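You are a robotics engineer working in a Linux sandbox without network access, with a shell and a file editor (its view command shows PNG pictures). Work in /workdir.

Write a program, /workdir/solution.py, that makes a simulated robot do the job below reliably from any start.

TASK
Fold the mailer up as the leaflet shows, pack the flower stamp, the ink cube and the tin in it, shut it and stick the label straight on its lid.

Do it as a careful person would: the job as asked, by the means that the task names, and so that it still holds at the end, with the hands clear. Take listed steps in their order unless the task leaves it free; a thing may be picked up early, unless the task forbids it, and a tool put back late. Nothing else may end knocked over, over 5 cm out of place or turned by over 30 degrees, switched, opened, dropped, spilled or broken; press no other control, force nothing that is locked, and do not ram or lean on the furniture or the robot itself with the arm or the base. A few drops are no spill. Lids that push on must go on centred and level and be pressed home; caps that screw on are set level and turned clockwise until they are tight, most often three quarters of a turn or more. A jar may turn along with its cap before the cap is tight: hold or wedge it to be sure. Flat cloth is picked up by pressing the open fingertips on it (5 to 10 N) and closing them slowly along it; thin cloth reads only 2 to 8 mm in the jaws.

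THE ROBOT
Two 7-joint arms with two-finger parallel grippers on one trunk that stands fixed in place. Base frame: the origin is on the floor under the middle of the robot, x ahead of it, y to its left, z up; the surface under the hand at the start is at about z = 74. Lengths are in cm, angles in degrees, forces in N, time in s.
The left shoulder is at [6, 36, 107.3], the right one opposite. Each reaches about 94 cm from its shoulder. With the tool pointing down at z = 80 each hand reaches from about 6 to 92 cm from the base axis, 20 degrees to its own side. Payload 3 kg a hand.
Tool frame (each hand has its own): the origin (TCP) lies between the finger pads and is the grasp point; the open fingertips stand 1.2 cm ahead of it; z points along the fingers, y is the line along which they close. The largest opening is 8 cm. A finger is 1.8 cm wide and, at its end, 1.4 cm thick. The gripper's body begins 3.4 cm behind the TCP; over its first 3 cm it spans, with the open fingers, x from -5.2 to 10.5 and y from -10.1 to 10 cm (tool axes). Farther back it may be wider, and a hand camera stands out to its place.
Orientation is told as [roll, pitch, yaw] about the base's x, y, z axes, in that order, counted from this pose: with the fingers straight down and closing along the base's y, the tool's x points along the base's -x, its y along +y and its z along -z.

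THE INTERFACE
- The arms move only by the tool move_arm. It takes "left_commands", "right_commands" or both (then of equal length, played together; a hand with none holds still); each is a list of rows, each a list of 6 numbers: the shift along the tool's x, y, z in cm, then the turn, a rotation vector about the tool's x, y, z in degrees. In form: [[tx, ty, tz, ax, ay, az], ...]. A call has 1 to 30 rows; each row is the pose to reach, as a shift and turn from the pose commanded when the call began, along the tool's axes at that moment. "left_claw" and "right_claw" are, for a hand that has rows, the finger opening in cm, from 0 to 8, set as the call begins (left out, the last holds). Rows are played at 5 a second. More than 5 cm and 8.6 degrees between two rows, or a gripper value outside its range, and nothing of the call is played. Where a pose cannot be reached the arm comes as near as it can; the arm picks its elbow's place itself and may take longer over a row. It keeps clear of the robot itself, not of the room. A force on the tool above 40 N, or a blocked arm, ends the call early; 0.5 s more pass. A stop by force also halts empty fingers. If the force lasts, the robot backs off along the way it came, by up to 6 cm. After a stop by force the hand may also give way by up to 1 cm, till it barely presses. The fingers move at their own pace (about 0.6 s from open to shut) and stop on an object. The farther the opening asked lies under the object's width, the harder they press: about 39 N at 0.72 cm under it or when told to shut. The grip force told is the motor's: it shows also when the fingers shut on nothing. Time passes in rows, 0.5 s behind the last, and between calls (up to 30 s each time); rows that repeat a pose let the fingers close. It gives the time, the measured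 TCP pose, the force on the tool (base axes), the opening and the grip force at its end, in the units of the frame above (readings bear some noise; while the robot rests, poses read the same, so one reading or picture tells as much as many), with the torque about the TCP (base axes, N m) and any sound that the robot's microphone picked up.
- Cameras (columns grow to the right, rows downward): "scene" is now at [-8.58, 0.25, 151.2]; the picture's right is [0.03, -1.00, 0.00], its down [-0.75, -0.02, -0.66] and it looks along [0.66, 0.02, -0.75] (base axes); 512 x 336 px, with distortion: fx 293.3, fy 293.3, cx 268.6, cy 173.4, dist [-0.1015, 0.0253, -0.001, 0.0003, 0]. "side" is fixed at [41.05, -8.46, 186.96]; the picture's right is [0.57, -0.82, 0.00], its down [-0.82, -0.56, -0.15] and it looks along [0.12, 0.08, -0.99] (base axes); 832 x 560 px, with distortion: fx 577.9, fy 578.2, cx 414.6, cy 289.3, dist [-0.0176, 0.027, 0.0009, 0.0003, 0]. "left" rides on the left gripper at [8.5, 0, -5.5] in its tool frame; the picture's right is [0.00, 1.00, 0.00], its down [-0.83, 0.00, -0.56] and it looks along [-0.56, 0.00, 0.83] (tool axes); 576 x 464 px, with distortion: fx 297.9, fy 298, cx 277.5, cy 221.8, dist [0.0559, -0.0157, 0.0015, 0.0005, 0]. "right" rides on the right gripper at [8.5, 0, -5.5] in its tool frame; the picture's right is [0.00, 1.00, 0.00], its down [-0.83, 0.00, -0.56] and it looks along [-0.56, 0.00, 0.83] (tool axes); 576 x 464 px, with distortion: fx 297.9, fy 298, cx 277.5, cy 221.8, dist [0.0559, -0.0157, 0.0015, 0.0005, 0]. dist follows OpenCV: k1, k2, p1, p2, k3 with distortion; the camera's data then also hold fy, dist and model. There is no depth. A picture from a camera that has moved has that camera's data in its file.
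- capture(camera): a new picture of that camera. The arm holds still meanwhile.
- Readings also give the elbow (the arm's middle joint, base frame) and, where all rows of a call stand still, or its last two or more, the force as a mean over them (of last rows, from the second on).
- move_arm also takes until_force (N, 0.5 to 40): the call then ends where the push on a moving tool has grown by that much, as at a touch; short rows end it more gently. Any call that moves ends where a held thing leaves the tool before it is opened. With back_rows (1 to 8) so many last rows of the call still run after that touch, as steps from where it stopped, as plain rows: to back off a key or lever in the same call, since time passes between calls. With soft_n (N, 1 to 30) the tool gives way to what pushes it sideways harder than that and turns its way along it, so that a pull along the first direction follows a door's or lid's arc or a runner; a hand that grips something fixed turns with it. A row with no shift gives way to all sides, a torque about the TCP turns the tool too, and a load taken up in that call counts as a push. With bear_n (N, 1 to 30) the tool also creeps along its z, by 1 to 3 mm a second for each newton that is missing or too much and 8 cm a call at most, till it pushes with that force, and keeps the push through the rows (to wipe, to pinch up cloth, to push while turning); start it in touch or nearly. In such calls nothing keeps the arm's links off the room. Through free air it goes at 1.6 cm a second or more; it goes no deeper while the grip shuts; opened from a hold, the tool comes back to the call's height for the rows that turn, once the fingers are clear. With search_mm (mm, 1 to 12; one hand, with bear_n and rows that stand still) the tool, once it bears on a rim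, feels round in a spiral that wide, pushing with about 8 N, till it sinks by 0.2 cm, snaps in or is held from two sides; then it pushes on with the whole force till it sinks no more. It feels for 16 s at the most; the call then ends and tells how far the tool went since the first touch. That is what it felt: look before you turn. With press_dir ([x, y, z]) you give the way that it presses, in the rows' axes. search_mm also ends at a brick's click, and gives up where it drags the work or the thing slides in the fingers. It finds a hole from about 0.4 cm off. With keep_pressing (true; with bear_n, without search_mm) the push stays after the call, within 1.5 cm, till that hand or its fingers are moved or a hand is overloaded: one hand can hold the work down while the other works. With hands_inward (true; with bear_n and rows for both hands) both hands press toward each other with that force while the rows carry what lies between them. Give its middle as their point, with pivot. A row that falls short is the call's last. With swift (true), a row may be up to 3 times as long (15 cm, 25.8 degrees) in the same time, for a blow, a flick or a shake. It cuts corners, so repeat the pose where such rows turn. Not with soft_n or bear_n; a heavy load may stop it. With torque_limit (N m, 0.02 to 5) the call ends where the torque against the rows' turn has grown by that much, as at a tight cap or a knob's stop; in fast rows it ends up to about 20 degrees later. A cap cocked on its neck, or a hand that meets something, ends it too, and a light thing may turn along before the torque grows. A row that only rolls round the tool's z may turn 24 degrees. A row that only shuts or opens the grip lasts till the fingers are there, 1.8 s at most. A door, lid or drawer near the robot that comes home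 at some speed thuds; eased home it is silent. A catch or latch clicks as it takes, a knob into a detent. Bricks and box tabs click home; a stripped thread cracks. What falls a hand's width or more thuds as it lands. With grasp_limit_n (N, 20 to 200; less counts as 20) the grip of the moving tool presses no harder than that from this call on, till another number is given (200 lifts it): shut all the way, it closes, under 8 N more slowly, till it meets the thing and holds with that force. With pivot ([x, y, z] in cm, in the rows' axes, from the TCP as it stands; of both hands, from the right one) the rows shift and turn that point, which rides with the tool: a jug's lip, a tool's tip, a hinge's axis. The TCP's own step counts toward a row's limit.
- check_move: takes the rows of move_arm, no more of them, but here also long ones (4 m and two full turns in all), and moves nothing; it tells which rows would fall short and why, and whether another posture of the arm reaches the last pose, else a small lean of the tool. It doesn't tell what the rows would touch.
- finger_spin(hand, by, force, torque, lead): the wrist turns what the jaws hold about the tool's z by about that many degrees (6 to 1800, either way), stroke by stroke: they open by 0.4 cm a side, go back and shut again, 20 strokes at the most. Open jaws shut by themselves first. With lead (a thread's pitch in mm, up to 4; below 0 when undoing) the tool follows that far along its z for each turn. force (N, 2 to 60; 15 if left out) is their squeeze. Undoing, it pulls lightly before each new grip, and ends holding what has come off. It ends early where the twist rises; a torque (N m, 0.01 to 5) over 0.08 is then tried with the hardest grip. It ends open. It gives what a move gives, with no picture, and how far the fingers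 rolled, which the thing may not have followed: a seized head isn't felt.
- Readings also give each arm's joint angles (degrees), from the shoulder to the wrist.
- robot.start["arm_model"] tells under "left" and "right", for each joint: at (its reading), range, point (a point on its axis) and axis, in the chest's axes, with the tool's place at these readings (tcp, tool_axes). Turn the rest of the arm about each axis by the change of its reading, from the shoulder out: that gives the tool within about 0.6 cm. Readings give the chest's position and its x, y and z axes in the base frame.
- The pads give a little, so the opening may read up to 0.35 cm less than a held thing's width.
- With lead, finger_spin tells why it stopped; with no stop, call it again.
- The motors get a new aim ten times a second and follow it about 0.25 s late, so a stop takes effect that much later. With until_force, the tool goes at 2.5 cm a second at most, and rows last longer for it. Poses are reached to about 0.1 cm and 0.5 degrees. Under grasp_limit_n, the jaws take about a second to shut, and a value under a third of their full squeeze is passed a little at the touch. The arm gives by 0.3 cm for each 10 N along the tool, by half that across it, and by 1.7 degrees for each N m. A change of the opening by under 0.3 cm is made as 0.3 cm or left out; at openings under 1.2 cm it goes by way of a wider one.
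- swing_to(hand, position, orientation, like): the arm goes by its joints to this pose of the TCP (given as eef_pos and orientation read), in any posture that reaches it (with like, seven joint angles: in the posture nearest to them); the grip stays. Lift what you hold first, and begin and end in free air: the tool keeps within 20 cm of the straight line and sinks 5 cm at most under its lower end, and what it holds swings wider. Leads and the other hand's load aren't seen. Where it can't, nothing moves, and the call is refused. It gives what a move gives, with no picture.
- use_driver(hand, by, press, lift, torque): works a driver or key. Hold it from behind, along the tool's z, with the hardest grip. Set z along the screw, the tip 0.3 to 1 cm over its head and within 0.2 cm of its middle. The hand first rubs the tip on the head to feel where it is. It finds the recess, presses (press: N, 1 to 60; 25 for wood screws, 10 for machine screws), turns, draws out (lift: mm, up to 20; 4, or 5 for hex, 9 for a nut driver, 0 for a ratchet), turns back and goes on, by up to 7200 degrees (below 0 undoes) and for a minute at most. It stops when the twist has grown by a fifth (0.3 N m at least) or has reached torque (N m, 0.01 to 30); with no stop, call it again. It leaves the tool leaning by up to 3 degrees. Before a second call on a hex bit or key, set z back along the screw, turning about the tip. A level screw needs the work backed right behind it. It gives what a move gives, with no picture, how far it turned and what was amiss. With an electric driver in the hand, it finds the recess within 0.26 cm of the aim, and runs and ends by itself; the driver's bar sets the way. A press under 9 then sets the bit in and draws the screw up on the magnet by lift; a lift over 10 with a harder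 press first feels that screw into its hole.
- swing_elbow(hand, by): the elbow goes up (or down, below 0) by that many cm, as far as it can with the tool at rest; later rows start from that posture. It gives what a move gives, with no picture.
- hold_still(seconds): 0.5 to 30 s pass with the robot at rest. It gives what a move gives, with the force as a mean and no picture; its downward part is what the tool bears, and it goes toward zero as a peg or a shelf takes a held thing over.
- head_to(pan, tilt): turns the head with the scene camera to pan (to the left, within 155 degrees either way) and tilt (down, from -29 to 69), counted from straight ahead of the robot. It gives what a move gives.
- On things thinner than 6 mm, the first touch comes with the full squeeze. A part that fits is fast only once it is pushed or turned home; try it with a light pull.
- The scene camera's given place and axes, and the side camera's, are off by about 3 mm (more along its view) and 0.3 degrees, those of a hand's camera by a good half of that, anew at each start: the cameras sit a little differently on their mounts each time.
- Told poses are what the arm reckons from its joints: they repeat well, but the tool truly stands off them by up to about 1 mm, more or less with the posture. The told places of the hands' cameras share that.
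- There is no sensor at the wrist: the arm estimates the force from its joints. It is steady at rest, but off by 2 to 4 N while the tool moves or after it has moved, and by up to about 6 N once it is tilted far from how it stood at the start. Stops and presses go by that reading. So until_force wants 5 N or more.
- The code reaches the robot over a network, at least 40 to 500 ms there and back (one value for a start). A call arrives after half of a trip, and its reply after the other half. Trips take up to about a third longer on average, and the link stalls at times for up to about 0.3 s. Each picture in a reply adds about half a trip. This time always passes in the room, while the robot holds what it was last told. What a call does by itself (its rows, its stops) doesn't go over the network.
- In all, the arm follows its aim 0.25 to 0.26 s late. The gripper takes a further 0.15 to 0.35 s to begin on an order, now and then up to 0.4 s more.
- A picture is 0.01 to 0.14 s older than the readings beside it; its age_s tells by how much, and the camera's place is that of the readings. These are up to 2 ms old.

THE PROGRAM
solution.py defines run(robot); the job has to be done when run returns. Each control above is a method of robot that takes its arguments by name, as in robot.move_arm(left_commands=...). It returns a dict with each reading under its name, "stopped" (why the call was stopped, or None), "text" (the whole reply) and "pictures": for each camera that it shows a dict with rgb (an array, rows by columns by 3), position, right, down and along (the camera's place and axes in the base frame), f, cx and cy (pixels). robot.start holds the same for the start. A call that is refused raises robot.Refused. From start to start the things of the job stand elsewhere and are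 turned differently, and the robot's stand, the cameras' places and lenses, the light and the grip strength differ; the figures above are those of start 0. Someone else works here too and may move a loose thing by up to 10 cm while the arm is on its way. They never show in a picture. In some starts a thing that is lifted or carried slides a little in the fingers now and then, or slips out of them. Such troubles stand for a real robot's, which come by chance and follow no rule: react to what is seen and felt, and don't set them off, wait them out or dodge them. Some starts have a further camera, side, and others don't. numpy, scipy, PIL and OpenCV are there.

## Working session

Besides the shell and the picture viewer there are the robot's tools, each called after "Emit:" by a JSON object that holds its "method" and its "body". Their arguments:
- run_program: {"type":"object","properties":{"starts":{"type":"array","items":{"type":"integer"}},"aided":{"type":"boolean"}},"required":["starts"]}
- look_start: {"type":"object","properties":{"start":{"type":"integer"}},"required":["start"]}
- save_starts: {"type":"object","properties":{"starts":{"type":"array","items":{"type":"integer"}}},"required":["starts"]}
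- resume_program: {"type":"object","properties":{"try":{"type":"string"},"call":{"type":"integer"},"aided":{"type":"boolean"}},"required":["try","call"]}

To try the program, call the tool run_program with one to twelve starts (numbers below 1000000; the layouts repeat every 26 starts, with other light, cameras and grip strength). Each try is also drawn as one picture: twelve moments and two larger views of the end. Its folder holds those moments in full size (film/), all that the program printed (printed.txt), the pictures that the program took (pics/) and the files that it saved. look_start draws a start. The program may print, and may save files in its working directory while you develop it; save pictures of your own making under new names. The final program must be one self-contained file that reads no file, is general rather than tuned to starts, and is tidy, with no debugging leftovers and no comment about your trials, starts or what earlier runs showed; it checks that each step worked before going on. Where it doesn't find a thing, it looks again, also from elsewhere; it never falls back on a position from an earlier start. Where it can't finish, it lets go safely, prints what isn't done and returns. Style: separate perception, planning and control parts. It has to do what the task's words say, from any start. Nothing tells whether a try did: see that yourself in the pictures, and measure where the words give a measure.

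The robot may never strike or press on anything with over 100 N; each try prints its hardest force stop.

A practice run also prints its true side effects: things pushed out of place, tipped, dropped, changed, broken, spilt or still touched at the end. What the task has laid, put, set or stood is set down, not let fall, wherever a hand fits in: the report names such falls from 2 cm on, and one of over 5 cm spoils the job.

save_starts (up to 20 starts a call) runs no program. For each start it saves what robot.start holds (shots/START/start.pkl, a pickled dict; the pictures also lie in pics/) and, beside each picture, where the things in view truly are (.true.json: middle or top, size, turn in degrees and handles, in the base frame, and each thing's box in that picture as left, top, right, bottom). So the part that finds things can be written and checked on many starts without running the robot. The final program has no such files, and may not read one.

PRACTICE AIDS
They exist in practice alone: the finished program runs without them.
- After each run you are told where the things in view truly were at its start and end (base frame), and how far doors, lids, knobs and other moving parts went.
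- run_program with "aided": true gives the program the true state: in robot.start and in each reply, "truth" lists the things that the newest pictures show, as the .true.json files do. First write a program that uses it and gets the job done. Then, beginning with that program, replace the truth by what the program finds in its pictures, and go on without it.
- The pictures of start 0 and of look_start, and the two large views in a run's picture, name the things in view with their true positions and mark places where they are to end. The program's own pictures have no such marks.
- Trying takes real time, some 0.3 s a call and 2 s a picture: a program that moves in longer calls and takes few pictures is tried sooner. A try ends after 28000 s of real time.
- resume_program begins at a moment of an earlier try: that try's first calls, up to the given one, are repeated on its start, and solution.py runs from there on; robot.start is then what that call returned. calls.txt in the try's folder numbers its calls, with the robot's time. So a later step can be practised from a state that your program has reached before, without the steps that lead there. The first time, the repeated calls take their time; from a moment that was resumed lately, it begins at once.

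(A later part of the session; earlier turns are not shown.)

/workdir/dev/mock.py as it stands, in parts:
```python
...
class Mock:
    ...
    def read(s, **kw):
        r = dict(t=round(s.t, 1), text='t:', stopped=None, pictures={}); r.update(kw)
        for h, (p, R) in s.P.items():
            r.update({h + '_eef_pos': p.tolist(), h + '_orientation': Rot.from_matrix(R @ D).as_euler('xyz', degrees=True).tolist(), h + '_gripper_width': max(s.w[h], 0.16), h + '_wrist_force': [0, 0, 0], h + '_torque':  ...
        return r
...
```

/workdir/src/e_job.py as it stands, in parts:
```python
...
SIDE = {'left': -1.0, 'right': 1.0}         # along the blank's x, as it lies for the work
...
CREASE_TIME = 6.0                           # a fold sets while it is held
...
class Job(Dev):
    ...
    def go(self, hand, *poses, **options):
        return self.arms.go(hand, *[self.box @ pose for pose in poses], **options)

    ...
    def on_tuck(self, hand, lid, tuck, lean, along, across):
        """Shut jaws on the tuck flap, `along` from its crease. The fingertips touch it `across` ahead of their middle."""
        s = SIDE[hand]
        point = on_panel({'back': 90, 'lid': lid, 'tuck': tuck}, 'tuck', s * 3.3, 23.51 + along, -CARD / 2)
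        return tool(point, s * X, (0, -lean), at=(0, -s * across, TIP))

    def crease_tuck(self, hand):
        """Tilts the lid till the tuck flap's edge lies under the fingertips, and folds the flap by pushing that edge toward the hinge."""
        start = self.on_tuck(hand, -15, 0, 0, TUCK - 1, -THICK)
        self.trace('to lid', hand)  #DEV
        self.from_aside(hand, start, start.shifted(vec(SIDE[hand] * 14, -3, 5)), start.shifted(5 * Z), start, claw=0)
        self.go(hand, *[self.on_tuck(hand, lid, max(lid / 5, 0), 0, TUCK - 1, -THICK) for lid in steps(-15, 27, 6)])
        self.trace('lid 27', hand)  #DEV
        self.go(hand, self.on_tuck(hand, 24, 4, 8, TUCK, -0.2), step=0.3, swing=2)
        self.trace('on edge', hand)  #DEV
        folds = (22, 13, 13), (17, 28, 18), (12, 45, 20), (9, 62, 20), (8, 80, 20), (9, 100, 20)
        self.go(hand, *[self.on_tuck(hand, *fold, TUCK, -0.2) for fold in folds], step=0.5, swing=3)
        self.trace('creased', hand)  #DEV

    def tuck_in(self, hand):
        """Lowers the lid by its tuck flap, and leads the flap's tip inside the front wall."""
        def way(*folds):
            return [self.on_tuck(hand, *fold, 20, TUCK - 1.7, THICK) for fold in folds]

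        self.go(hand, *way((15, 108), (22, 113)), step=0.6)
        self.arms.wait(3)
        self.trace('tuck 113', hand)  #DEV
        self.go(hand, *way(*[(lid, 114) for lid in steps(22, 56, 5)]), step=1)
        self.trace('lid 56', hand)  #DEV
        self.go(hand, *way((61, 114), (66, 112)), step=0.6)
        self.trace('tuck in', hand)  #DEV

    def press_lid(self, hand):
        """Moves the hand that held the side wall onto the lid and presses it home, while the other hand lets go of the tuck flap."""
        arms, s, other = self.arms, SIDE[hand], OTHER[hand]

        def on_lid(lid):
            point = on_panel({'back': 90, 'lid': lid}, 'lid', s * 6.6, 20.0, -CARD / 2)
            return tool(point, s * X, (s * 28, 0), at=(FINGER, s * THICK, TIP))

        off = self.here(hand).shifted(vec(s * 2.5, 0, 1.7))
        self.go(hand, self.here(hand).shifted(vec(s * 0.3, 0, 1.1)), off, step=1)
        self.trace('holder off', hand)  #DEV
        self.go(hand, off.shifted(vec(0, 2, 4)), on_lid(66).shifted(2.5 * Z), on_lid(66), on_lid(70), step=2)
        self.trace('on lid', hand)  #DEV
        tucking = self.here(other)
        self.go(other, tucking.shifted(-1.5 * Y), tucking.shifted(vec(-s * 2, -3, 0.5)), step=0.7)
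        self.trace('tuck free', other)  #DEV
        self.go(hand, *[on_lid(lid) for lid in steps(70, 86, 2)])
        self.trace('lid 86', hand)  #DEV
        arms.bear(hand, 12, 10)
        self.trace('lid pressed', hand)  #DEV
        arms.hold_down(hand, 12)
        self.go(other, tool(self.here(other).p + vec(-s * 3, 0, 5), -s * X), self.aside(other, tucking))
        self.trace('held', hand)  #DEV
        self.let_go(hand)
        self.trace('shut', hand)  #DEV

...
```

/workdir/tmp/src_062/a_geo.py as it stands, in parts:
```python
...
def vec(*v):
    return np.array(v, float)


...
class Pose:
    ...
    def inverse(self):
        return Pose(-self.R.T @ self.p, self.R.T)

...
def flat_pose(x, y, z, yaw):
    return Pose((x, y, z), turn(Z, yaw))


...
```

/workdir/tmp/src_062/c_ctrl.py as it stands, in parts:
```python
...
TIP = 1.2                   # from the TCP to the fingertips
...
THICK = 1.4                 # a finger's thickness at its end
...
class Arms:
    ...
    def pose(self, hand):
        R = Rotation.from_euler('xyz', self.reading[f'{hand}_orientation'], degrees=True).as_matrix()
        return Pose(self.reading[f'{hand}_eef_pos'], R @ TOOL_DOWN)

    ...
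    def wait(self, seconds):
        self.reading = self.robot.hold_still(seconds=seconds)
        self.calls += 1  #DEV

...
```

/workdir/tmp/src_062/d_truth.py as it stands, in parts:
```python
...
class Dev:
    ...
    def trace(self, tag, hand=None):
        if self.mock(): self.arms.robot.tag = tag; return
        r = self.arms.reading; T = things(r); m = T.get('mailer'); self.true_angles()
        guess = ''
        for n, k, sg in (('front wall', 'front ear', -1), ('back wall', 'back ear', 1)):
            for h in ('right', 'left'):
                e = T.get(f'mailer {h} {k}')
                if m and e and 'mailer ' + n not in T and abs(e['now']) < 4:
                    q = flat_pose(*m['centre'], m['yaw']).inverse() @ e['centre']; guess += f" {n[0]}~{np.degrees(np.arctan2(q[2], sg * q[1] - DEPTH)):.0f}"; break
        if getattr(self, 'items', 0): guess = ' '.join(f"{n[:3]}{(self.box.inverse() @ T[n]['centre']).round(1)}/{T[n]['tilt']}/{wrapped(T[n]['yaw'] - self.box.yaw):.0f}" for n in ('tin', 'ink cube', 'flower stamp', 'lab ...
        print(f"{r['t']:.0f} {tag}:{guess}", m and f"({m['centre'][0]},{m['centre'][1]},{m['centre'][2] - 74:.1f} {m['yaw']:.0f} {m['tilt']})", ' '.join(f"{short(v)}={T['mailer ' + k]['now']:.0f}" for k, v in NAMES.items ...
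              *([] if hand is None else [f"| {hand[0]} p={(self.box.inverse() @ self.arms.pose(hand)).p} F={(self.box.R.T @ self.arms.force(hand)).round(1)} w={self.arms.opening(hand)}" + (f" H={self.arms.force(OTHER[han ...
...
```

Emit:
{"method": "run_program", "body": {"starts": [39,38,42,45,48,44,40,50], "aided": true}}

```text
start 39: the program ran to its end; ended at 552 s after 271 calls; force stops 0; side effects: none; picture: runs/062_start39/film.png
truly, at the start (base frame, cm): mailer middle [44.7, 11.9, 74.1], turned -105.0 degrees; flower stamp middle [37.9, 44.6, 75.8], turned 81.0 degrees; mailer inside top [45.1, 11.8, 74.2], turned -105.0 degrees; ink cube middle [46.0, 42.7, 75.8], turned 71.0 degrees; tin middle [54.0, 40.8, 75.7], turned 77.0 degrees; label middle [54.0, -21.4, 81.5], turned -111.0 degrees; project board middle [46.0, 42.7, 74.4], turned 77.0 degrees; mailer left inner wall middle [49.5, 29.6, 74.1], turned to 0.0 degrees (shut 90.0, open 0.0); mailer left wall top middle [48.7, 26.4, 74.1], turned to 0.0 degrees (shut 90.0, open 0.0); mailer left front ear middle [39.1, 24.8, 74.1], turned to -0.0 degrees (shut 90.0, open 0.0); mailer left outer wall middle [47.8, 23.2, 74.1], turned to -0.0 degrees (shut 90.0, open 0.0); mailer right back ear middle [50.3, -0.9, 74.1], turned to 0.0 degrees (shut 90.0, open 0.0); mailer back wall middle [53.4, 9.6, 74.1], turned to -0.0 degrees (shut 90.0, open 0.0); mailer right lid wing middle [59.4, -2.5, 74.1], turned to 0.0 degrees (shut 90.0, open 0.0); mailer right outer wall middle [41.7, 0.7, 74.1], turned to -0.0 degrees (shut 90.0, open 0.0); mailer lid middle [61.9, 7.3, 74.1], turned to 0.0 degrees (shut 90.0, open 0.0)
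truly, at the end (base frame, cm): mailer middle [50.1, 14.7, 74.1], turned -90.0 degrees; flower stamp middle [37.9, 44.6, 75.8], turned 81.0 degrees; mailer inside top [50.5, 14.7, 74.2], turned -90.0 degrees; ink cube middle [48.4, 17.9, 75.1], turned 90.0 degrees; tin middle [52.2, 14.8, 75.0], turned 117.0 degrees; label middle [54.0, -21.4, 81.5], turned -111.0 degrees; project board middle [46.0, 42.7, 74.4], turned 77.0 degrees; mailer left wall top middle [50.1, 23.1, 80.3], turned to 89.8 degrees (shut 90.0, open 0.0); mailer left front ear middle [46.8, 23.1, 77.1], turned to 89.5 degrees (shut 90.0, open 0.0); mailer left lid wing middle [56.1, 24.8, 86.2], turned to 1.2 degrees (shut 90.0, open 0.0); mailer left outer wall middle [50.1, 23.3, 77.2], turned to 89.6 degrees (shut 90.0, open 0.0); mailer left inner wall middle [50.1, 22.8, 77.3], turned to 89.6 degrees (shut 90.0, open 0.0); mailer left back ear middle [53.4, 23.1, 77.1], turned to 89.5 degrees (shut 90.0, open 0.0); mailer front wall middle [44.2, 14.7, 77.2], turned to 89.2 degrees (shut 90.0, open 0.0); mailer lid middle [56.2, 14.7, 86.0], turned to -0.9 degrees (shut 90.0, open 0.0); mailer tuck flap middle [56.5, 14.7, 94.5], turned to 0.0 degrees (shut 90.0, open 0.0)
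truly, parts that move: mailer left inner wall turns from 90 (shut) to 0 (open) degrees: 0 at the start, 0 to 140.3 on the way, 89.6 at the end; mailer left wall top turns from 90 (shut) to 0 (open) degrees: 0 at the start, -1.9 to 91.8 on the way, 89.8 at the end; mailer left front ear turns from 90 (shut) to 0 (open) degrees: -0 at the start, -9.8 to 151.8 on the way, 89.5 at the end; mailer left outer wall turns from 90 (shut) to 0 (open) degrees: -0 at the start, -0.3 to 90.5 on the way, 89.6 at the end; mailer right back ear turns from 90 (shut) to 0 (open) degrees: 0 at the start, -12.3 to 156.3 on the way, 89.5 at the end; mailer back wall turns from 90 (shut) to 0 (open) degrees: -0 at the start, -0 to 146.5 on the way, 89.1 at the end; mailer right lid wing turns from 90 (shut) to 0 (open) degrees: 0 at the start, -1.4 to 0.2 on the way, -1.3 at the end; mailer right outer wall turns from 90 (shut) to 0 (open) degrees: -0 at the start, -11.8 to 90.6 on the way, 89.6 at the end

start 38: the program ran to its end; ended at 540 s after 260 calls; force stops 2, the hardest at 46 N; side effects: none; picture: runs/062_start38/film.png
truly, at the start (base frame, cm): mailer middle [49.5, 3.7, 74.1], turned 138.0 degrees; flower stamp middle [53.2, 31.7, 75.8], turned 64.0 degrees; mailer inside top [49.2, 3.4, 74.2], turned 138.0 degrees; ink cube middle [60.3, 27.5, 75.8], turned 54.0 degrees; tin middle [67.5, 23.3, 75.7], turned 60.0 degrees; label middle [53.0, -34.8, 81.5], turned -59.0 degrees; mailer left lid wing middle [45.1, -16.4, 74.1], turned to 0.0 degrees (shut 90.0, open 0.0); mailer left back ear middle [51.8, -10.2, 74.1], turned to 0.0 degrees (shut 90.0, open 0.0); label feeder middle [56.7, -32.6, 77.7], turned -59.0 degrees; mailer left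 wall top middle [60.7, -6.3, 74.1], turned to 0.0 degrees (shut 90.0, open 0.0); mailer left inner wall middle [63.2, -8.5, 74.1], turned to 0.0 degrees (shut 90.0, open 0.0); mailer left outer wall middle [58.2, -4.1, 74.1], turned to -0.0 degrees (shut 90.0, open 0.0); mailer lid middle [37.7, -9.6, 74.1], turned to 0.0 degrees (shut 90.0, open 0.0); mailer back wall middle [43.6, -3.0, 74.1], turned to -0.0 degrees (shut 90.0, open 0.0); project board middle [60.3, 27.5, 74.4], turned 60.0 degrees; mailer tuck flap middle [32.0, -16.0, 74.1], turned to -0.0 degrees (shut 90.0, open 0.0)
truly, at the end (base frame, cm): mailer middle [45.8, 15.9, 74.1], turned -91.0 degrees; flower stamp middle [53.2, 31.7, 75.8], turned 64.0 degrees; mailer inside top [46.2, 15.9, 74.2], turned -91.0 degrees; ink cube middle [60.3, 27.5, 75.8], turned 54.0 degrees; tin middle [67.5, 23.3, 75.7], turned 60.0 degrees; label middle [53.0, -34.8, 81.5], turned -59.0 degrees; mailer front wall middle [39.9, 16.0, 77.2], turned to 88.6 degrees (shut 90.0, open 0.0); mailer left wall top middle [45.9, 24.3, 80.3], turned to 88.4 degrees (shut 90.0, open 0.0); mailer left front ear middle [42.6, 24.3, 77.1], turned to 89.5 degrees (shut 90.0, open 0.0); mailer left inner wall middle [45.9, 24.0, 77.3], turned to 91.0 degrees (shut 90.0, open 0.0); mailer left outer wall middle [45.9, 24.5, 77.2], turned to 89.6 degrees (shut 90.0, open 0.0); mailer right front ear middle [42.4, 7.8, 77.1], turned to 94.2 degrees (shut 90.0, open 0.0); mailer back wall middle [51.8, 15.9, 77.2], turned to 87.4 degrees (shut 90.0, open 0.0); mailer lid middle [52.3, 15.9, 86.0], turned to -1.0 degrees (shut 90.0, open 0.0); mailer left back ear middle [49.3, 24.3, 77.2], turned to 89.5 degrees (shut 90.0, open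 0.0); mailer right back ear middle [49.1, 7.6, 77.2], turned to 91.9 degrees (shut 90.0, open 0.0)
truly, parts that move: mailer left lid wing turns from 90 (shut) to 0 (open) degrees: 0 at the start, 0 to 1.7 on the way, 1.2 at the end; mailer left back ear turns from 90 (shut) to 0 (open) degrees: 0 at the start, -13.6 to 151.1 on the way, 89.5 at the end; mailer left wall top turns from 90 (shut) to 0 (open) degrees: 0 at the start, -3.4 to 90.4 on the way, 88.4 at the end; mailer left inner wall turns from 90 (shut) to 0 (open) degrees: 0 at the start, 0 to 123 on the way, 91 at the end; mailer left outer wall turns from 90 (shut) to 0 (open) degrees: -0 at the start, -0.4 to 98.8 on the way, 89.6 at the end; mailer lid turns from 90 (shut) to 0 (open) degrees: 0 at the start, -4.7 to 4.7 on the way, -1 at the end; mailer back wall turns from 90 (shut) to 0 (open) degrees: -0 at the start, -0 to 147.1 on the way, 87.4 at the end; mailer tuck flap turns from 90 (shut) to 0 (open) degrees: -0 at the start, -0 to 0.2 on the way, 0.1 at the end

start 42: the program ran to its end; ended at 448 s after 192 calls; force stops 6, the hardest at 40 N; side effects: kit box left dust is still touched; picture: runs/062_start42/film.png
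truly, at the start (base frame, cm): mailer middle [41.3, 7.2, 74.1], turned -102.0 degrees; flower stamp middle [45.6, 50.7, 75.8], turned -8.0 degrees; mailer inside top [41.7, 7.2, 74.2], turned -102.0 degrees; ink cube middle [43.8, 42.6, 75.8], turned -18.0 degrees; tin middle [42.0, 34.5, 75.7], turned -12.0 degrees; label middle [45.3, -25.3, 81.5], turned -67.0 degrees; project board middle [43.8, 42.6, 74.4], turned -12.0 degrees; mailer lid middle [58.7, 3.5, 74.1], turned to 0.0 degrees (shut 90.0, open 0.0); mailer back wall middle [50.1, 5.4, 74.1], turned to -0.0 degrees (shut 90.0, open 0.0); mailer left inner wall middle [45.1, 25.1, 74.1], turned to 0.0 degrees (shut 90.0, open 0.0); mailer right lid wing middle [56.8, -6.4, 74.1], turned to 0.0 degrees (shut 90.0, open 0.0); mailer right back ear middle [47.6, -5.3, 74.1], turned to 0.0 degrees (shut 90.0, open 0.0); mailer tuck flap middle [67.0, 1.7, 74.1], turned to -0.0 degrees (shut 90.0, open 0.0); mailer left wall top middle [44.5, 21.9, 74.1], turned to 0.0 degrees (shut 90.0, open 0.0); mailer left lid wing middle [61.0, 13.4, 74.1], turned to 0.0 degrees (shut 90.0, open 0.0); mailer left back ear middle [52.2, 16.1, 74.1], turned to 0.0 degrees (shut 90.0, open 0.0)
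truly, at the end (base frame, cm): mailer middle [38.9, 0.7, 74.6], turned -70.0 degrees; flower stamp middle [45.6, 54.2, 75.8], turned -8.0 degrees; mailer inside top [39.2, 0.8, 74.7], turned -70.0 degrees; ink cube middle [43.9, 46.1, 75.8], turned -18.0 degrees; tin middle [42.1, 38.0, 75.7], turned -12.0 degrees; label middle [45.2, -26.3, 81.5], turned -73.0 degrees; mailer left lid wing middle [49.3, 14.3, 82.6], turned to -47.2 degrees (shut 90.0, open 0.0); mailer left back ear middle [41.8, 13.3, 76.9], turned to 13.7 degrees (shut 90.0, open 0.0); mailer lid middle [51.1, 5.1, 83.6], turned to -5.7 degrees (shut 90.0, open 0.0); mailer back wall middle [46.0, 3.2, 76.7], turned to 60.5 degrees (shut 90.0, open 0.0); mailer left outer wall middle [34.9, 11.7, 74.6], turned to 0.2 degrees (shut 90.0, open 0.0); mailer left inner wall middle [33.4, 16.5, 77.3], turned to 60.3 degrees (shut 90.0, open 0.0); mailer left wall top middle [33.8, 14.8, 74.6], turned to 0.0 degrees (shut 90.0, open 0.0); mailer tuck flap middle [56.3, 6.9, 90.1], turned to 0.1 degrees (shut 90.0, open 0.0); mailer left front ear middle [29.0, 8.7, 78.0], turned to -0.6 degrees (shut 90.0, open 0.0); label feeder middle [49.3, -25.0, 77.7], turned -73.0 degrees
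truly, parts that move: mailer lid turns from 90 (shut) to 0 (open) degrees: 0 at the start, -8.9 to 5 on the way, -5.7 at the end; mailer back wall turns from 90 (shut) to 0 (open) degrees: -0 at the start, -0 to 147.2 on the way, 60.5 at the end; mailer left inner wall turns from 90 (shut) to 0 (open) degrees: 0 at the start, 0 to 123.5 on the way, 60.3 at the end; mailer right lid wing turns from 90 (shut) to 0 (open) degrees: 0 at the start, 0 to 0.4 on the way, 0.4 at the end; mailer right back ear turns from 90 (shut) to 0 (open) degrees: 0 at the start, -13.8 to 0.4 on the way, -0.6 at the end; mailer tuck flap turns from 90 (shut) to 0 (open) degrees: -0 at the start, -0 to 0.1 on the way, 0.1 at the end; mailer left wall top turns from 90 (shut) to 0 (open) degrees: 0 at the start, -3.4 to 14.2 on the way, 0 at the end; mailer left lid wing turns from 90 (shut) to 0 (open) degrees: 0 at the start, -47.2 to 2.4 on the way, -47.2 at the end

start 45: the program ran to its end; ended at 235 s after 95 calls; force stops 3, the hardest at 50 N; side effects: none; picture: runs/062_start45/film.png
truly, at the start (base frame, cm): mailer middle [41.1, -3.2, 74.1], turned -81.0 degrees; flower stamp middle [47.4, 25.3, 75.8], turned -105.0 degrees; mailer inside top [41.5, -3.2, 74.2], turned -81.0 degrees; ink cube middle [39.5, 27.9, 75.8], turned -115.0 degrees; tin middle [31.6, 30.5, 75.7], turned -109.0 degrees; label middle [44.8, -35.8, 81.5], turned -74.0 degrees; leaflet middle [83.1, -0.6, 87.3], turned -82.0 degrees; project board middle [39.5, 27.9, 74.4], turned -109.0 degrees; mailer right lid wing middle [60.4, -10.4, 74.1], turned to 0.0 degrees (shut 90.0, open 0.0); mailer left inner wall middle [38.2, 14.8, 74.1], turned to 0.0 degrees (shut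 90.0, open 0.0); mailer left back ear middle [48.0, 9.0, 74.1], turned to 0.0 degrees (shut 90.0, open 0.0); mailer left lid wing middle [57.2, 9.6, 74.1], turned to 0.0 degrees (shut 90.0, open 0.0); mailer left wall top middle [38.7, 11.6, 74.1], turned to 0.0 degrees (shut 90.0, open 0.0); mailer tuck flap middle [67.0, 0.9, 74.1], turned to -0.0 degrees (shut 90.0, open 0.0); mailer lid middle [58.6, -0.4, 74.1], turned to -0.0 degrees (shut 90.0, open 0.0); mailer left outer wall middle [39.2, 8.3, 74.1], turned to -0.0 degrees (shut 90.0, open 0.0)
truly, at the end (base frame, cm): mailer middle [42.9, -1.3, 74.1], turned -88.0 degrees; flower stamp middle [48.7, 28.1, 75.8], turned -104.0 degrees; mailer inside top [43.3, -1.3, 74.2], turned -88.0 degrees; ink cube middle [40.8, 30.8, 75.8], turned -114.0 degrees; tin middle [33.0, 33.4, 75.7], turned -108.0 degrees; label middle [45.0, -36.7, 81.5], turned -71.0 degrees; mailer right inner wall middle [43.4, -19.6, 74.1], turned to -0.0 degrees (shut 90.0, open 0.0); mailer right wall top middle [43.3, -16.3, 74.1], turned to 0.0 degrees (shut 90.0, open 0.0); mailer right outer wall middle [43.2, -13.0, 74.1], turned to 0.0 degrees (shut 90.0, open 0.0); mailer right front ear middle [37.1, -12.4, 77.0], turned to -0.9 degrees (shut 90.0, open 0.0); mailer right back ear middle [49.4, -12.0, 77.0], turned to -0.9 degrees (shut 90.0, open 0.0); mailer right lid wing middle [50.3, -11.2, 86.1], turned to 0.1 degrees (shut 90.0, open 0.0); label feeder middle [49.1, -35.3, 77.7], turned -71.0 degrees; mailer front wall middle [36.8, -1.5, 77.2], turned to 85.1 degrees (shut 90.0, open 0.0); mailer back wall middle [49.0, -1.1, 77.2], turned to 83.9 degrees (shut 90.0, open 0.0); mailer left lid wing middle [49.6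, 9.0, 86.1], turned to 0.8 degrees (shut 90.0, open 0.0)
truly, parts that move: mailer right lid wing turns from 90 (shut) to 0 (open) degrees: 0 at the start, 0 to 0.1 on the way, 0.1 at the end; mailer left inner wall turns from 90 (shut) to 0 (open) degrees: 0 at the start, 0 to 0.8 on the way, 0.6 at the end; mailer left back ear turns from 90 (shut) to 0 (open) degrees: 0 at the start, -11.4 to 0.1 on the way, -0.9 at the end; mailer left lid wing turns from 90 (shut) to 0 (open) degrees: 0 at the start, 0 to 0.9 on the way, 0.8 at the end; mailer left wall top turns from 90 (shut) to 0 (open) degrees: 0 at the start, -0.6 to 0 on the way, -0.6 at the end; mailer tuck flap turns from 90 (shut) to 0 (open) degrees: -0 at the start, -0 to 0.2 on the way, 0.2 at the end; mailer lid turns from 90 (shut) to 0 (open) degrees: -0 at the start, -0.4 to 5.2 on the way, 0.4 at the end; mailer left outer wall turns from 90 (shut) to 0 (open) degrees: -0 at the start, -0.3 to 0.3 on the way, 0 at the end

start 48: the program ran to its end; ended at 824 s after 394 calls; force stops 0; side effects: none; picture: runs/062_start48/film.png
truly, at the start (base frame, cm): mailer middle [56.2, -0.7, 74.1], turned -118.0 degrees; flower stamp middle [47.9, 22.8, 75.9], turned 90.0 degrees; mailer inside top [56.6, -0.9, 74.2], turned -118.0 degrees; ink cube middle [56.2, 22.2, 75.9], turned 80.0 degrees; tin middle [64.5, 21.6, 76.0], turned 86.0 degrees; label middle [72.1, -39.9, 81.5], turned -57.0 degrees; project board middle [56.2, 22.2, 74.6], turned 86.0 degrees; mailer right wall top middle [49.2, -14.0, 74.1], turned to 0.0 degrees (shut 90.0, open 0.0); mailer right inner wall middle [47.7, -16.9, 74.1], turned to 0.0 degrees (shut 90.0, open 0.0); mailer right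 back ear middle [58.9, -14.5, 74.1], turned to -0.0 degrees (shut 90.0, open 0.0); mailer right outer wall middle [50.8, -11.0, 74.1], turned to -0.0 degrees (shut 90.0, open 0.0); mailer right lid wing middle [67.4, -18.0, 74.1], turned to -0.0 degrees (shut 90.0, open 0.0); mailer right front ear middle [43.3, -6.2, 74.1], turned to 0.0 degrees (shut 90.0, open 0.0); mailer left inner wall middle [64.8, 15.5, 74.1], turned to 0.0 degrees (shut 90.0, open 0.0); mailer back wall middle [64.2, -4.9, 74.1], turned to -0.1 degrees (shut 90.0, open 0.0); mailer left front ear middle [53.6, 13.1, 74.1], turned to -0.0 degrees (shut 90.0, open 0.0)
truly, at the end (base frame, cm): mailer middle [50.4, 3.8, 74.1], turned -115.0 degrees; flower stamp middle [47.4, 2.6, 75.1], turned 66.0 degrees; mailer inside top [50.7, 3.6, 74.2], turned -115.0 degrees; ink cube middle [49.6, 7.4, 75.1], turned 66.0 degrees; tin middle [52.0, 3.0, 75.0], turned 102.0 degrees; label middle [51.1, 1.6, 83.1], turned -113.0 degrees; mailer lid middle [51.2, 3.4, 83.4], turned to 56.4 degrees (shut 90.0, open 0.0); mailer tuck flap middle [44.4, 6.5, 85.5], turned to 52.7 degrees (shut 90.0, open 0.0); mailer right lid wing middle [46.8, -2.8, 81.5], turned to 97.5 degrees (shut 90.0, open 0.0); mailer right wall top middle [46.9, -3.8, 80.3], turned to 95.2 degrees (shut 90.0, open 0.0); mailer left lid wing middle [53.0, 10.7, 81.5], turned to 99.0 degrees (shut 90.0, open 0.0); mailer back wall middle [55.6, 1.4, 77.2], turned to 91.1 degrees (shut 90.0, open 0.0); mailer left wall top middle [53.8, 11.4, 80.3], turned to 90.5 degrees (shut 90.0, open 0.0); mailer right outer wall middle [46.8, -4.0, 77.2], turned to 89.6 degrees (shut 90.0, open 0.0); mailer right back ear middle [49.8, -5.1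, 77.0], turned to 89.5 degrees (shut 90.0, open 0.0); mailer front wall middle [45.1, 6.2, 77.2], turned to 91.0 degrees (shut 90.0, open 0.0)
truly, parts that move: mailer right wall top turns from 90 (shut) to 0 (open) degrees: 0 at the start, -2.5 to 96.6 on the way, 95.2 at the end; mailer right inner wall turns from 90 (shut) to 0 (open) degrees: 0 at the start, 0 to 143.2 on the way, 84.1 at the end; mailer right back ear turns from 90 (shut) to 0 (open) degrees: -0 at the start, -8.3 to 158.4 on the way, 89.5 at the end; mailer right outer wall turns from 90 (shut) to 0 (open) degrees: -0 at the start, -4.7 to 90.5 on the way, 89.6 at the end; mailer right lid wing turns from 90 (shut) to 0 (open) degrees: -0 at the start, -1.3 to 166.9 on the way, 97.5 at the end; mailer right front ear turns from 90 (shut) to 0 (open) degrees: 0 at the start, -10.3 to 158.4 on the way, 89.5 at the end; mailer left inner wall turns from 90 (shut) to 0 (open) degrees: 0 at the start, -0.1 to 135.8 on the way, 88.6 at the end; mailer back wall turns from 90 (shut) to 0 (open) degrees: -0.1 at the start, -0.1 to 144.5 on the way, 91.1 at the end

start 44: the program ran to its end; ended at 405 s after 153 calls; force stops 6, the hardest at 44 N; side effects: kit box right inner is still touched; kit box left side is still touched; kit box left inner is still touched; picture: runs/062_start44/film.png
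truly, at the start (base frame, cm): mailer middle [47.8, 5.1, 74.1], turned -96.0 degrees; flower stamp middle [50.2, 29.5, 76.0], turned 127.0 degrees; mailer inside top [48.2, 5.1, 74.2], turned -96.0 degrees; ink cube middle [57.2, 34.0, 75.9], turned 117.0 degrees; tin middle [64.2, 38.5, 75.8], turned 123.0 degrees; label middle [59.1, -28.0, 81.5], turned -71.0 degrees; project board middle [57.2, 34.0, 74.6], turned 123.0 degrees; mailer left inner wall middle [49.6, 23.3, 74.1], turned to -0.1 degrees (shut 90.0, open 0.0); mailer right lid wing middle [64.6, -6.7, 74.1], turned to -0.0 degrees (shut 90.0, open 0.0); label feeder middle [63.2, -26.6, 77.7], turned -71.0 degrees; mailer left wall top middle [49.3, 20.1, 74.1], turned to -0.1 degrees (shut 90.0, open 0.0); mailer right back ear middle [55.4, -6.7, 74.1], turned to -0.0 degrees (shut 90.0, open 0.0); mailer left outer wall middle [49.0, 16.8, 74.1], turned to 0.1 degrees (shut 90.0, open 0.0); mailer lid middle [65.5, 3.3, 74.1], turned to -0.0 degrees (shut 90.0, open 0.0); mailer back wall middle [56.7, 4.2, 74.1], turned to 0.0 degrees (shut 90.0, open 0.0); mailer right wall top middle [46.2, -9.8, 74.1], turned to 0.0 degrees (shut 90.0, open 0.0)
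truly, at the end (base frame, cm): mailer middle [44.4, -2.5, 74.1], turned -89.0 degrees; flower stamp middle [50.4, 33.1, 75.8], turned 127.0 degrees; mailer inside top [44.8, -2.5, 74.2], turned -89.0 degrees; ink cube middle [57.3, 37.6, 75.8], turned 116.0 degrees; tin middle [64.3, 42.0, 75.7], turned 123.0 degrees; label middle [59.1, -28.0, 81.5], turned -71.0 degrees; mailer left inner wall middle [44.4, 2.6, 79.7], turned to 96.6 degrees (shut 90.0, open 0.0); mailer right inner wall middle [44.6, -20.8, 74.1], turned to 0.2 degrees (shut 90.0, open 0.0); mailer left wall top middle [44.4, 5.5, 80.5], turned to 8.4 degrees (shut 90.0, open 0.0); mailer right wall top middle [44.6, -17.6, 74.1], turned to -0.2 degrees (shut 90.0, open 0.0); mailer left outer wall middle [44.4, 5.8, 77.2], turned to 94.2 degrees (shut 90.0, open 0.0); mailer left front ear middle [40.3, 5.0, 77.5], turned to 108.0 degrees (shut 90.0, open 0.0); mailer left back ear middle [48.5, 5.1, 77.6], turned to 105.9 degrees (shut 90.0, open 0.0); mailer right outer wall middle [44.5, -14.2, 74.1], turned to 0.0 degrees (shut 90.0, open 0.0); mailer front wall middle [37.9, -2.6, 77.1], turned to 77.0 degrees (shut 90.0, open 0.0); mailer right front ear middle [38.0, -13.5, 77.0], turned to -0.8 degrees (shut 90.0, open 0.0)
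truly, parts that move: mailer left inner wall turns from 90 (shut) to 0 (open) degrees: -0.1 at the start, -0.1 to 121.3 on the way, 96.6 at the end; mailer right lid wing turns from 90 (shut) to 0 (open) degrees: -0 at the start, -0 to 0.4 on the way, 0.3 at the end; mailer left wall top turns from 90 (shut) to 0 (open) degrees: -0.1 at the start, -3.6 to 12.4 on the way, 8.4 at the end; mailer right back ear turns from 90 (shut) to 0 (open) degrees: -0 at the start, -7.6 to 0.4 on the way, -0.9 at the end; mailer left outer wall turns from 90 (shut) to 0 (open) degrees: 0.1 at the start, -0.5 to 98.6 on the way, 94.2 at the end; mailer lid turns from 90 (shut) to 0 (open) degrees: -0 at the start, -0.3 to 3.6 on the way, 1.4 at the end; mailer back wall turns from 90 (shut) to 0 (open) degrees: 0 at the start, 0 to 144.2 on the way, 72 at the end; mailer right wall top turns from 90 (shut) to 0 (open) degrees: 0 at the start, -0.6 to 0 on the way, -0.2 at the end

start 40: the program ran to its end; ended at 314 s after 140 calls; force stops 4, the hardest at 60 N; side effects: kit box right inner is still touched; kit box left side is still touched; kit box left inner is still touched; picture: runs/062_start40/film.png
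truly, at the start (base frame, cm): mailer middle [44.8, -5.2, 74.1], turned -59.0 degrees; flower stamp middle [39.2, 26.6, 75.8], turned 114.0 degrees; mailer inside top [45.1, -5.0, 74.2], turned -59.0 degrees; ink cube middle [47.0, 29.4, 75.8], turned 104.0 degrees; tin middle [54.8, 32.3, 75.7], turned 110.0 degrees; label middle [51.3, -36.6, 81.5], turned -110.0 degrees; mailer right back ear middle [58.0, -10.1, 74.1], turned to 0.0 degrees (shut 90.0, open 0.0); mailer right inner wall middle [54.2, -20.9, 74.1], turned to 0.0 degrees (shut 90.0, open 0.0); mailer right wall top middle [52.5, -18.1, 74.1], turned to 0.0 degrees (shut 90.0, open 0.0); mailer right lid wing middle [65.4, -4.6, 74.1], turned to 0.0 degrees (shut 90.0, open 0.0); mailer right outer wall middle [50.8, -15.3, 74.1], turned to -0.0 degrees (shut 90.0, open 0.0); leaflet middle [88.5, -9.4, 87.3], turned -89.0 degrees; project board middle [47.0, 29.4, 74.4], turned 110.0 degrees; label feeder middle [55.4, -38.1, 77.7], turned -110.0 degrees; mailer back wall middle [52.5, -0.6, 74.1], turned to -0.0 degrees (shut 90.0, open 0.0); mailer right front ear middle [42.9, -19.1, 74.1], turned to -0.0 degrees (shut 90.0, open 0.0)
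truly, at the end (base frame, cm): mailer middle [47.6, -4.5, 74.1], turned -89.0 degrees; flower stamp middle [39.2, 26.6, 75.8], turned 114.0 degrees; mailer inside top [48.0, -4.5, 74.2], turned -89.0 degrees; ink cube middle [47.0, 29.4, 75.8], turned 104.0 degrees; tin middle [54.8, 32.3, 75.7], turned 110.0 degrees; label middle [51.3, -36.6, 81.5], turned -110.0 degrees; mailer left inner wall middle [47.5, 0.9, 79.6], turned to 104.0 degrees (shut 90.0, open 0.0); mailer right inner wall middle [47.8, -22.8, 74.1], turned to 0.3 degrees (shut 90.0, open 0.0); mailer left wall top middle [47.5, 3.7, 80.5], turned to 5.9 degrees (shut 90.0, open 0.0); mailer right wall top middle [47.8, -19.5, 74.1], turned to -0.3 degrees (shut 90.0, open 0.0); mailer left outer wall middle [47.5, 3.9, 77.2], turned to 92.9 degrees (shut 90.0, open 0.0); mailer left front ear middle [43.4, 3.3, 77.5], turned to 102.0 degrees (shut 90.0, open 0.0); mailer left back ear middle [51.5, 3.4, 77.6], turned to 100.9 degrees (shut 90.0, open 0.0); mailer right outer wall middle [47.7, -16.2, 74.1], turned to 0.0 degrees (shut 90.0, open 0.0); mailer right front ear middle [41.2, -15.5, 77.0], turned to -0.8 degrees (shut 90.0, open 0.0); mailer front wall middle [41.0, -4.6, 77.1], turned to 77.0 degrees (shut 90.0, open 0.0)
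truly, parts that move: mailer right back ear turns from 90 (shut) to 0 (open) degrees: 0 at the start, -11.2 to 0.5 on the way, -0.9 at the end; mailer right inner wall turns from 90 (shut) to 0 (open) degrees: 0 at the start, 0 to 0.8 on the way, 0.3 at the end; mailer right wall top turns from 90 (shut) to 0 (open) degrees: 0 at the start, -0.8 to 0 on the way, -0.3 at the end; mailer right lid wing turns from 90 (shut) to 0 (open) degrees: 0 at the start, 0 to 0.4 on the way, 0.4 at the end; mailer right outer wall turns from 90 (shut) to 0 (open) degrees: -0 at the start, -0 to 0.4 on the way, 0 at the end; mailer back wall turns from 90 (shut) to 0 (open) degrees: -0 at the start, -0 to 146 on the way, 72.5 at the end; mailer right front ear turns from 90 (shut) to 0 (open) degrees: -0 at the start, -8.7 to -0 on the way, -0.8 at the end; mailer left lid wing turns from 90 (shut) to 0 (open) degrees: 0 at the start, 0 to 1.9 on the way, 1.4 at the end

start 50: the program ran to its end; ended at 865 s after 407 calls; force stops 1, the hardest at 40 N; side effects: none; picture: runs/062_start50/film.png
truly, at the start (base frame, cm): mailer middle [54.4, -13.2, 74.1], turned -32.0 degrees; flower stamp middle [43.8, 13.9, 75.8], turned -175.0 degrees; mailer inside top [54.6, -12.8, 74.2], turned -32.0 degrees; ink cube middle [43.7, 22.2, 75.8], turned 175.0 degrees; tin middle [43.5, 30.5, 75.7], turned -179.0 degrees; label middle [57.7, -40.4, 81.5], turned -120.0 degrees; mailer left lid wing middle [55.5, 7.4, 74.1], turned to 0.0 degrees (shut 90.0, open 0.0); mailer right front ear middle [59.0, -26.4, 74.1], turned to -0.0 degrees (shut 90.0, open 0.0); project board middle [43.7, 22.2, 74.4], turned -179.0 degrees; mailer front wall middle [49.7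, -20.7, 74.1], turned to 0.0 degrees (shut 90.0, open 0.0); mailer tuck flap middle [68.5, 9.1, 74.1], turned to -0.0 degrees (shut 90.0, open 0.0); label feeder middle [61.4, -42.5, 77.7], turned -120.0 degrees; mailer lid middle [63.9, 1.9, 74.1], turned to 0.0 degrees (shut 90.0, open 0.0); mailer left back ear middle [49.9, 0.1, 74.1], turned to 0.0 degrees (shut 90.0, open 0.0); mailer right outer wall middle [64.3, -19.4, 74.1], turned to -0.0 degrees (shut 90.0, open 0.0); mailer right wall top middle [67.1, -21.2, 74.1], turned to 0.0 degrees (shut 90.0, open 0.0)
truly, at the end (base frame, cm): mailer middle [48.6, 2.8, 74.1], turned -101.0 degrees; flower stamp middle [45.8, 0.6, 75.1], turned -98.0 degrees; mailer inside top [49.0, 2.7, 74.2], turned -101.0 degrees; ink cube middle [46.9, 6.5, 75.1], turned 171.0 degrees; tin middle [49.9, 2.3, 75.0], turned -149.0 degrees; label middle [48.6, 0.8, 83.8], turned -101.0 degrees; mailer lid middle [49.4, 2.6, 83.4], turned to 56.2 degrees (shut 90.0, open 0.0); mailer tuck flap middle [42.1, 4.0, 85.5], turned to 53.4 degrees (shut 90.0, open 0.0); mailer right lid wing middle [46.7, -4.5, 81.5], turned to 96.4 degrees (shut 90.0, open 0.0); mailer right wall top middle [47.0, -5.4, 80.3], turned to 89.0 degrees (shut 90.0, open 0.0); mailer left lid wing middle [49.5, 10.2, 81.5], turned to 97.2 degrees (shut 90.0, open 0.0); mailer back wall middle [54.3, 1.7, 77.2], turned to 91.2 degrees (shut 90.0, open 0.0); mailer left wall top middle [50.1, 11.0, 80.3], turned to 94.4 degrees (shut 90.0, open 0.0); mailer right inner wall middle [47.1, -5.1, 77.3], turned to 90.3 degrees (shut 90.0, open 0.0); mailer right outer wall middle [47.0, -5.6, 77.2], turned to 89.6 degrees (shut 90.0, open 0.0); mailer right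 back ear middle [50.2, -6.0, 77.0], turned to 89.5 degrees (shut 90.0, open 0.0)
truly, parts that move: mailer left lid wing turns from 90 (shut) to 0 (open) degrees: 0 at the start, -8 to 166.1 on the way, 97.2 at the end; mailer right front ear turns from 90 (shut) to 0 (open) degrees: -0 at the start, -10.1 to 159.9 on the way, 89.5 at the end; mailer front wall turns from 90 (shut) to 0 (open) degrees: 0 at the start, 0 to 145.8 on the way, 90.9 at the end; mailer tuck flap turns from 90 (shut) to 0 (open) degrees: -0 at the start, -0 to 112 on the way, 53.4 at the end; mailer lid turns from 90 (shut) to 0 (open) degrees: 0 at the start, -4.2 to 87.6 on the way, 56.2 at the end; mailer left back ear turns from 90 (shut) to 0 (open) degrees: 0 at the start, -5.7 to 151 on the way, 89.5 at the end; mailer right outer wall turns from 90 (shut) to 0 (open) degrees: -0 at the start, -4.9 to 90.5 on the way, 89.6 at the end; mailer right wall top turns from 90 (shut) to 0 (open) degrees: 0 at the start, -2.5 to 90.4 on the way, 89 at the end
```

```bash
cd /workdir; for s in 39 38 42 45 48 44 40 50; do echo "--- $s"; grep -E "^==|Trouble|trouble|BAD|>>" runs/062_start$s/log.txt | cut -c1-170 | awk '/^==/{l=$0; next} {print "   [" l "]", $0}' | grep -v click | cut -c1-230 | tail -8; done
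```

```text
--- 39
   [== right_half call 157]    >> 455.8 c207 ['stopped in row 5 (right hand): the held thing left the tool; ']
   [== pack_all call 222]    >> 551.6 c271 ['right hand out of reach, approached as far as the arm can: row 1 (row 1: the arm is stretched; short by 1.4 cm and 1.0 degrees)']
   [== pack_all call 222] ['line 1628, in run', 'e 1, in <module>', 'line 1605, in pack_all', 'line 1465, in pack', 'line 1409, in take', 'line 641, in go', 'line 591, in move', "    raise Trouble
--- 38
   [== right_half call 176]    BAD LOOK
   [== right_half call 176]    trouble a panel's edge was not felt
   [== right_half call 176]    BAD LOOK
   [== right_half call 176]    trouble a panel's edge was not felt
   [== right_half call 176]    BAD LOOK
   [== right_half call 176]    trouble a panel's edge was not felt
   [== right_half call 176]    BAD LOOK
   [== right_half call 176] ['line 1628, in run', 'e 1, in <module>', 'line 1601, in right_half', 'line 1588, in side', "    raise Trouble(f'the {hand} side did not rise')", '<run_path>.Trouble: the
--- 42
   [== clear_board call 6]    >> 27.3 c15 ['stopped in row 3 (left hand):  40 N ; ']
   [== left_half call 96]    >> 236.3 c98 ['stopped in row 7 (right hand):  40 N ; ']
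   [== left_half call 96]    >> 250.4 c106 ['stopped in row 10 (right hand):  40 N ; ']
   [== left_half call 96]    >> 253.3 c108 ['stopped in row 3 (right hand):  40 N ; ']
   [== left_half call 96]    >> 345.6 c145 ['stopped in row 5 (left hand): the held thing left the tool; ']
   [== left_half call 96]    >> 412.4 c175 ['stopped in row 1 (left hand):  40 N ; ']
   [== move_over call 184]    BAD LOOK
   [== move_over call 184] ['line 1628, in run', 'e 1, in <module>', 'line 1597, in move_over', 'line 1274, in hold_wall', 'line 701, in press_down', "    raise Trouble(f'the {hand} hand felt nothi
--- 45
   [== left_half call 91]    >> 232.8 c93 ['stopped in row 7 (right hand):  50 N ; ']
   [== left_half call 91]    >> 234.1 c94 ['stopped in row 1 (right hand):  40 N ; ']
   [== left_half call 91]    >> 235.3 c95 ['stopped in row 1 (right hand):  40 N ; ']
   [== left_half call 91] ['line 1628, in run', 'e 1, in <module>', 'line 1593, in left_half', 'line 1065, in hold_flap', 'line 843, in from_aside', 'line 825, in go', 'line 641, in go', 'line 591
--- 48
   [== left_half call 91]    >> 349.6 c148 ['stopped in row 1 (left hand): the held thing left the tool; ']
   [== right_half call 175]    >> 506.2 c221 ['stopped in row 1 (right hand): the held thing left the tool; ']
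--- 44
   [== clear_board call 6]    >> 28.8 c13 ['stopped in row 10 (left hand):  40 N ; ']
   [== first_half call 72]    >> 228.8 c87 ['stopped in row 8 (right hand):  40 N ; ']
   [== left_half call 97]    >> 366.5 c136 ['stopped in row 2 (right hand):  40 N ; ']
   [== left_half call 97]    >> 397.1 c149 ['stopped in row 3 (left hand):  43 N ; ']
   [== left_half call 97]    >> 401.0 c151 ['stopped in row 5 (left hand):  44 N ; ']
   [== left_half call 97]    >> 404.9 c153 ['stopped in row 5 (left hand):  42 N ; ']
   [== left_half call 97] ['line 1628, in run', 'e 1, in <module>', 'line 1594, in left_half', 'line 1589, in side', 'line 1239, in roll_side', 'line 825, in go', 'line 641, in go', 'line 591, in 
--- 40
   [== left_half call 82]    >> 281.5 c122 ['stopped in row 2 (right hand):  60 N ; ']
   [== left_half call 82]    >> 308.6 c136 ['stopped in row 1 (left hand):  48 N ; ']
   [== left_half call 82]    >> 311.1 c138 ['stopped in row 1 (left hand):  40 N ; ']
   [== left_half call 82]    >> 313.6 c140 ['stopped in row 1 (left hand):  46 N ; ']
   [== left_half call 82] ['line 1628, in run', 'e 1, in <module>', 'line 1594, in left_half', 'line 1589, in side', 'line 1242, in roll_side', 'line 825, in go', 'line 641, in go', 'line 591, in 
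--- 50
   [== first_half call 68]    >> 196.7 c83 ['stopped in row 4 (right hand):  40 N ; ']
   [== left_half call 93]    >> 358.7 c153 ['stopped in row 8 (left hand): the held thing left the tool; ']
   [== right_half call 181]    >> 529.7 c228 ['stopped in row 1 (right hand): the held thing left the tool; ']
```

```bash
cd /workdir; for s in 48 50; do W=150 ./L2 062 $s "== lid" | grep -vE "off |swung|elbow" | sed -E 's/ q=.*//; s/ (Lt|Li|Rt|Ri|Lw)=[0-9]+//g' | sed -n '2,17p'; done
```

```text
704 to lid: (50.1,1.2,0.1 -91 0) Rw=98 | l p=[-29.08  -0.09  21.98] F=[-0.1  1.7 -0.4] w=0.0 H=19
712 lid 27: (50.1,1.2,0.1 -91 0) lid=25 tuck=4 Rw=98 | l p=[-3.3  -0.43 21.76] F=[ 0.3  2.3 -1.7] w=0.0 H=21
715 on edge: (50.1,1.2,0.1 -91 0) lid=23 tuck=4 Rw=98 | l p=[-3.31 -1.34 23.07] F=[2.  0.6 0.6] w=0.0 H=20
719 creased: (50.2,1.2,0.1 -91 0) lid=12 tuck=100 Rw=98 | l p=[-3.38 -1.55 17.03] F=[-2.1  0.6  1.7] w=0.0 H=20
725 tuck 113: (50.2,1.2,0.1 -91 0) lid=23 tuck=114 Rw=98 | l p=[-3.41 -3.01 14.81] F=[-0.4 -0.2  2.9] w=0.0 H=20
727 lid 56: (50.2,1.2,0.1 -91 0) tuck=97 Rw=98 | l p=[-3.35 -6.09  9.61] F=[-3.2 -4.7  7.6] w=0.0 H=19
728 tuck in: (51.2,0.8,0.1 -97 0) tuck=86 Rw=102 | l p=[-3.24 -6.52  7.78] F=[-2.  -6.8  6.4] w=0.0 H=22
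730 holder off: (52.2,-0.2,0.1 -106 0) tuck=77 Rw=98 | r p=[10.81 -3.77  8.72] F=[2.5 0.7 1.8] w=0.0
732 on lid: (54.8,1.7,0.3 -114 1) lid=67 tuck=50 Rw=98 | r p=[ 6.45  0.03 10.72] F=[5.5 0.3 6.3] w=0.0
734 tuck free: (54.5,1.7,0.1 -113 0) lid=69 tuck=53 Rw=98 | l p=[-5.35 -9.41  7.93] F=[-0.4  2.4  0.9] w=0.0
737 lid 86: (54.5,1.7,0.1 -113 0) lid=83 tuck=53 Rw=98 | r p=[ 6.33 -0.68  8.41] F=[ 1.  -1.1  1.7] w=0.0
739 lid pressed: (54.6,1.7,0.1 -113 0) lid=88 tuck=53 Rw=98 | r p=[ 6.31 -0.6   7.83] F=[ 1.2 -4.1 12.7] w=0.0
744 held: (54.6,1.7,0.1 -113 0) lid=88 tuck=53 Rw=98 | r p=[ 6.31 -0.58  7.83] F=[ 0.3 -1.5 12.1] w=0.0
747 shut: (54.4,1.9,0.1 -114 0) tuck=53 Rw=98 | r p=[29.02  0.23 22.09] F=[ 0.6 -2.6  1.9] w=0.0
   mismatch [0.08, 0.05, 0.04]
   look 34 err [-0.06  0.12] -0.0 lid=58/88
737 to lid: (46.5,-0.3,0.1 -90 0) Rw=96 | l p=[-29.11   1.26  22.01] F=[ 1.3 -1.8  2.4] w=0.0 H=21
747 lid 27: (46.5,-0.4,0.1 -90 0) lid=26 tuck=4 Rw=96 | l p=[-3.41 -0.58 21.88] F=[ 1.9 -0.9  2.5] w=0.0 H=20
749 on edge: (46.5,-0.4,0.1 -89 0) lid=21 tuck=3 Rw=96 | l p=[-3.35 -1.54 23.26] F=[ 1.6 -2.3  2.7] w=0.0 H=21
754 creased: (46.5,-0.4,0.1 -90 0) lid=10 tuck=100 Rw=96 | l p=[-3.35 -1.79 17.08] F=[ 2.  -2.3  3. ] w=0.0 H=21
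759 tuck 113: (46.5,-0.4,0.1 -90 0) lid=19 tuck=112 Rw=96 | l p=[-3.33 -3.23 14.89] F=[ 2.1 -3.3  4. ] w=0.0 H=21
761 lid 56: (46.6,-0.4,0.1 -90 0) tuck=96 Rw=97 | l p=[-3.37 -6.32  9.74] F=[ 0.6 -7.4  7. ] w=0.0 H=20
763 tuck in: (47.3,-0.7,0.1 -94 0) tuck=85 Rw=99 | l p=[-3.19 -6.82  8.  ] F=[ 3.4 -8.8  7.7] w=0.0 H=20
764 holder off: (48.6,-1.1,0.1 -100 0) tuck=77 Rw=97 | r p=[10.8  -3.92  8.79] F=[-2.7 -0.3 -2.2] w=0.0
767 on lid: (51.1,1.9,0.1 -104 0) lid=44 tuck=67 Rw=97 | r p=[ 6.35 -0.16 10.51] F=[-0.  -0.3  0.2] w=0.0
769 tuck free: (51.1,1.9,0.1 -104 0) lid=28 tuck=66 Rw=97 | l p=[-5.39 -9.69  8.14] F=[ 1.7 -2.3  2.3] w=0.0
771 lid 86: (52.0,2.2,0.1 -101 0) lid=36 tuck=76 Rw=96 | r p=[ 6.4  -0.62  8.35] F=[-0.2 -3.3  1.6] w=0.0
774 lid pressed: (52.1,2.3,0.1 -100 0) lid=27 tuck=65 Rw=96 | r p=[ 6.25 -0.65  7.01] F=[-0.  -3.9 11.4] w=0.0
778 held: (52.2,2.3,0.1 -100 0) lid=27 tuck=65 Rw=96 | r p=[ 6.26 -0.63  7.01] F=[ 0.8 -3.7  9.9] w=0.0
782 shut: (52.2,2.3,0.1 -100 0) tuck=65 Rw=96 | r p=[28.97  1.24 22.09] F=[-0.2 -1.   0.3] w=0.0
   mismatch [0.38, 0.08, 0.08]
   look 34 err [0.15 0.2 ] 0.3 lid=25/27
```

```bash
cd /workdir; python3 - <<'E'
s=open('src/e_job.py').read()
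a=s.index('    def tuck_in(self, hand):'); b=s.index('    def press_lid(self')
s=s[:a]+'''    def tuck_in(self, hand):
        """Lowers the lid by its tuck flap, and leads the flap's tip inside the front wall.
        The hand leans so that the finger's tip holds the flap while its shoulder bears on the crease."""
        def way(*folds):
            return [self.on_tuck(hand, lid, tuck, lid + tuck - 163, 3.7, THICK) for lid, tuck in folds]

        self.go(hand, self.on_tuck(hand, 15, 108, 10, 3.9, THICK), self.on_tuck(hand, 20, 112, -5, 3.8, THICK), step=0.6, swing=5)
        self.trace('tuck 112', hand)  #DEV
        self.go(hand, *way((30, 113)), step=0.6, swing=5)
        self.arms.wait(CREASE_TIME)
        self.trace('lid 30', hand)  #DEV
        for fold in ((38, 113), (46, 113), (54, 113), (60, 113), (64, 112), (68, 109)):  #DEV
            self.go(hand, *way(fold), step=0.5)
            self.trace(f'{fold}', hand)  #DEV

'''+s[b:]
s=s.replace("folds = (22, 13, 13), (17, 28, 18), (12, 45, 20), (9, 62, 20), (8, 80, 20), (9, 100, 20)","folds = (22, 13, 13), (17, 28, 16), (12, 45, 16), (9, 62, 16), (8, 80, 16), (9, 97, 16)")
s=s.replace("TUCK, -0.2)","TUCK, -0.35)")
open('src/e_job.py','w').write(s)
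s=open('src/d_truth.py').read()
s=s.replace("        if getattr(self, 'items', 0):","""        if m and T.get('mailer tuck flap', {}).get('now', 0) > 15:
            P = flat_pose(*m['centre'][:2], 74, m['yaw']).inverse(); guess += ' tk' + str((P @ T['mailer tuck flap']['centre'])[1:]) + (f" tip{(P @ (self.arms.pose(hand) @ vec(0, -SIDE[hand] * THICK, TIP)))[1:]}" if hand else '')
        if getattr(self, 'items', 0):""")
open('src/d_truth.py','w').write(s)
E
./build '<058_start0:298' lid
```

```text
(no output)
```

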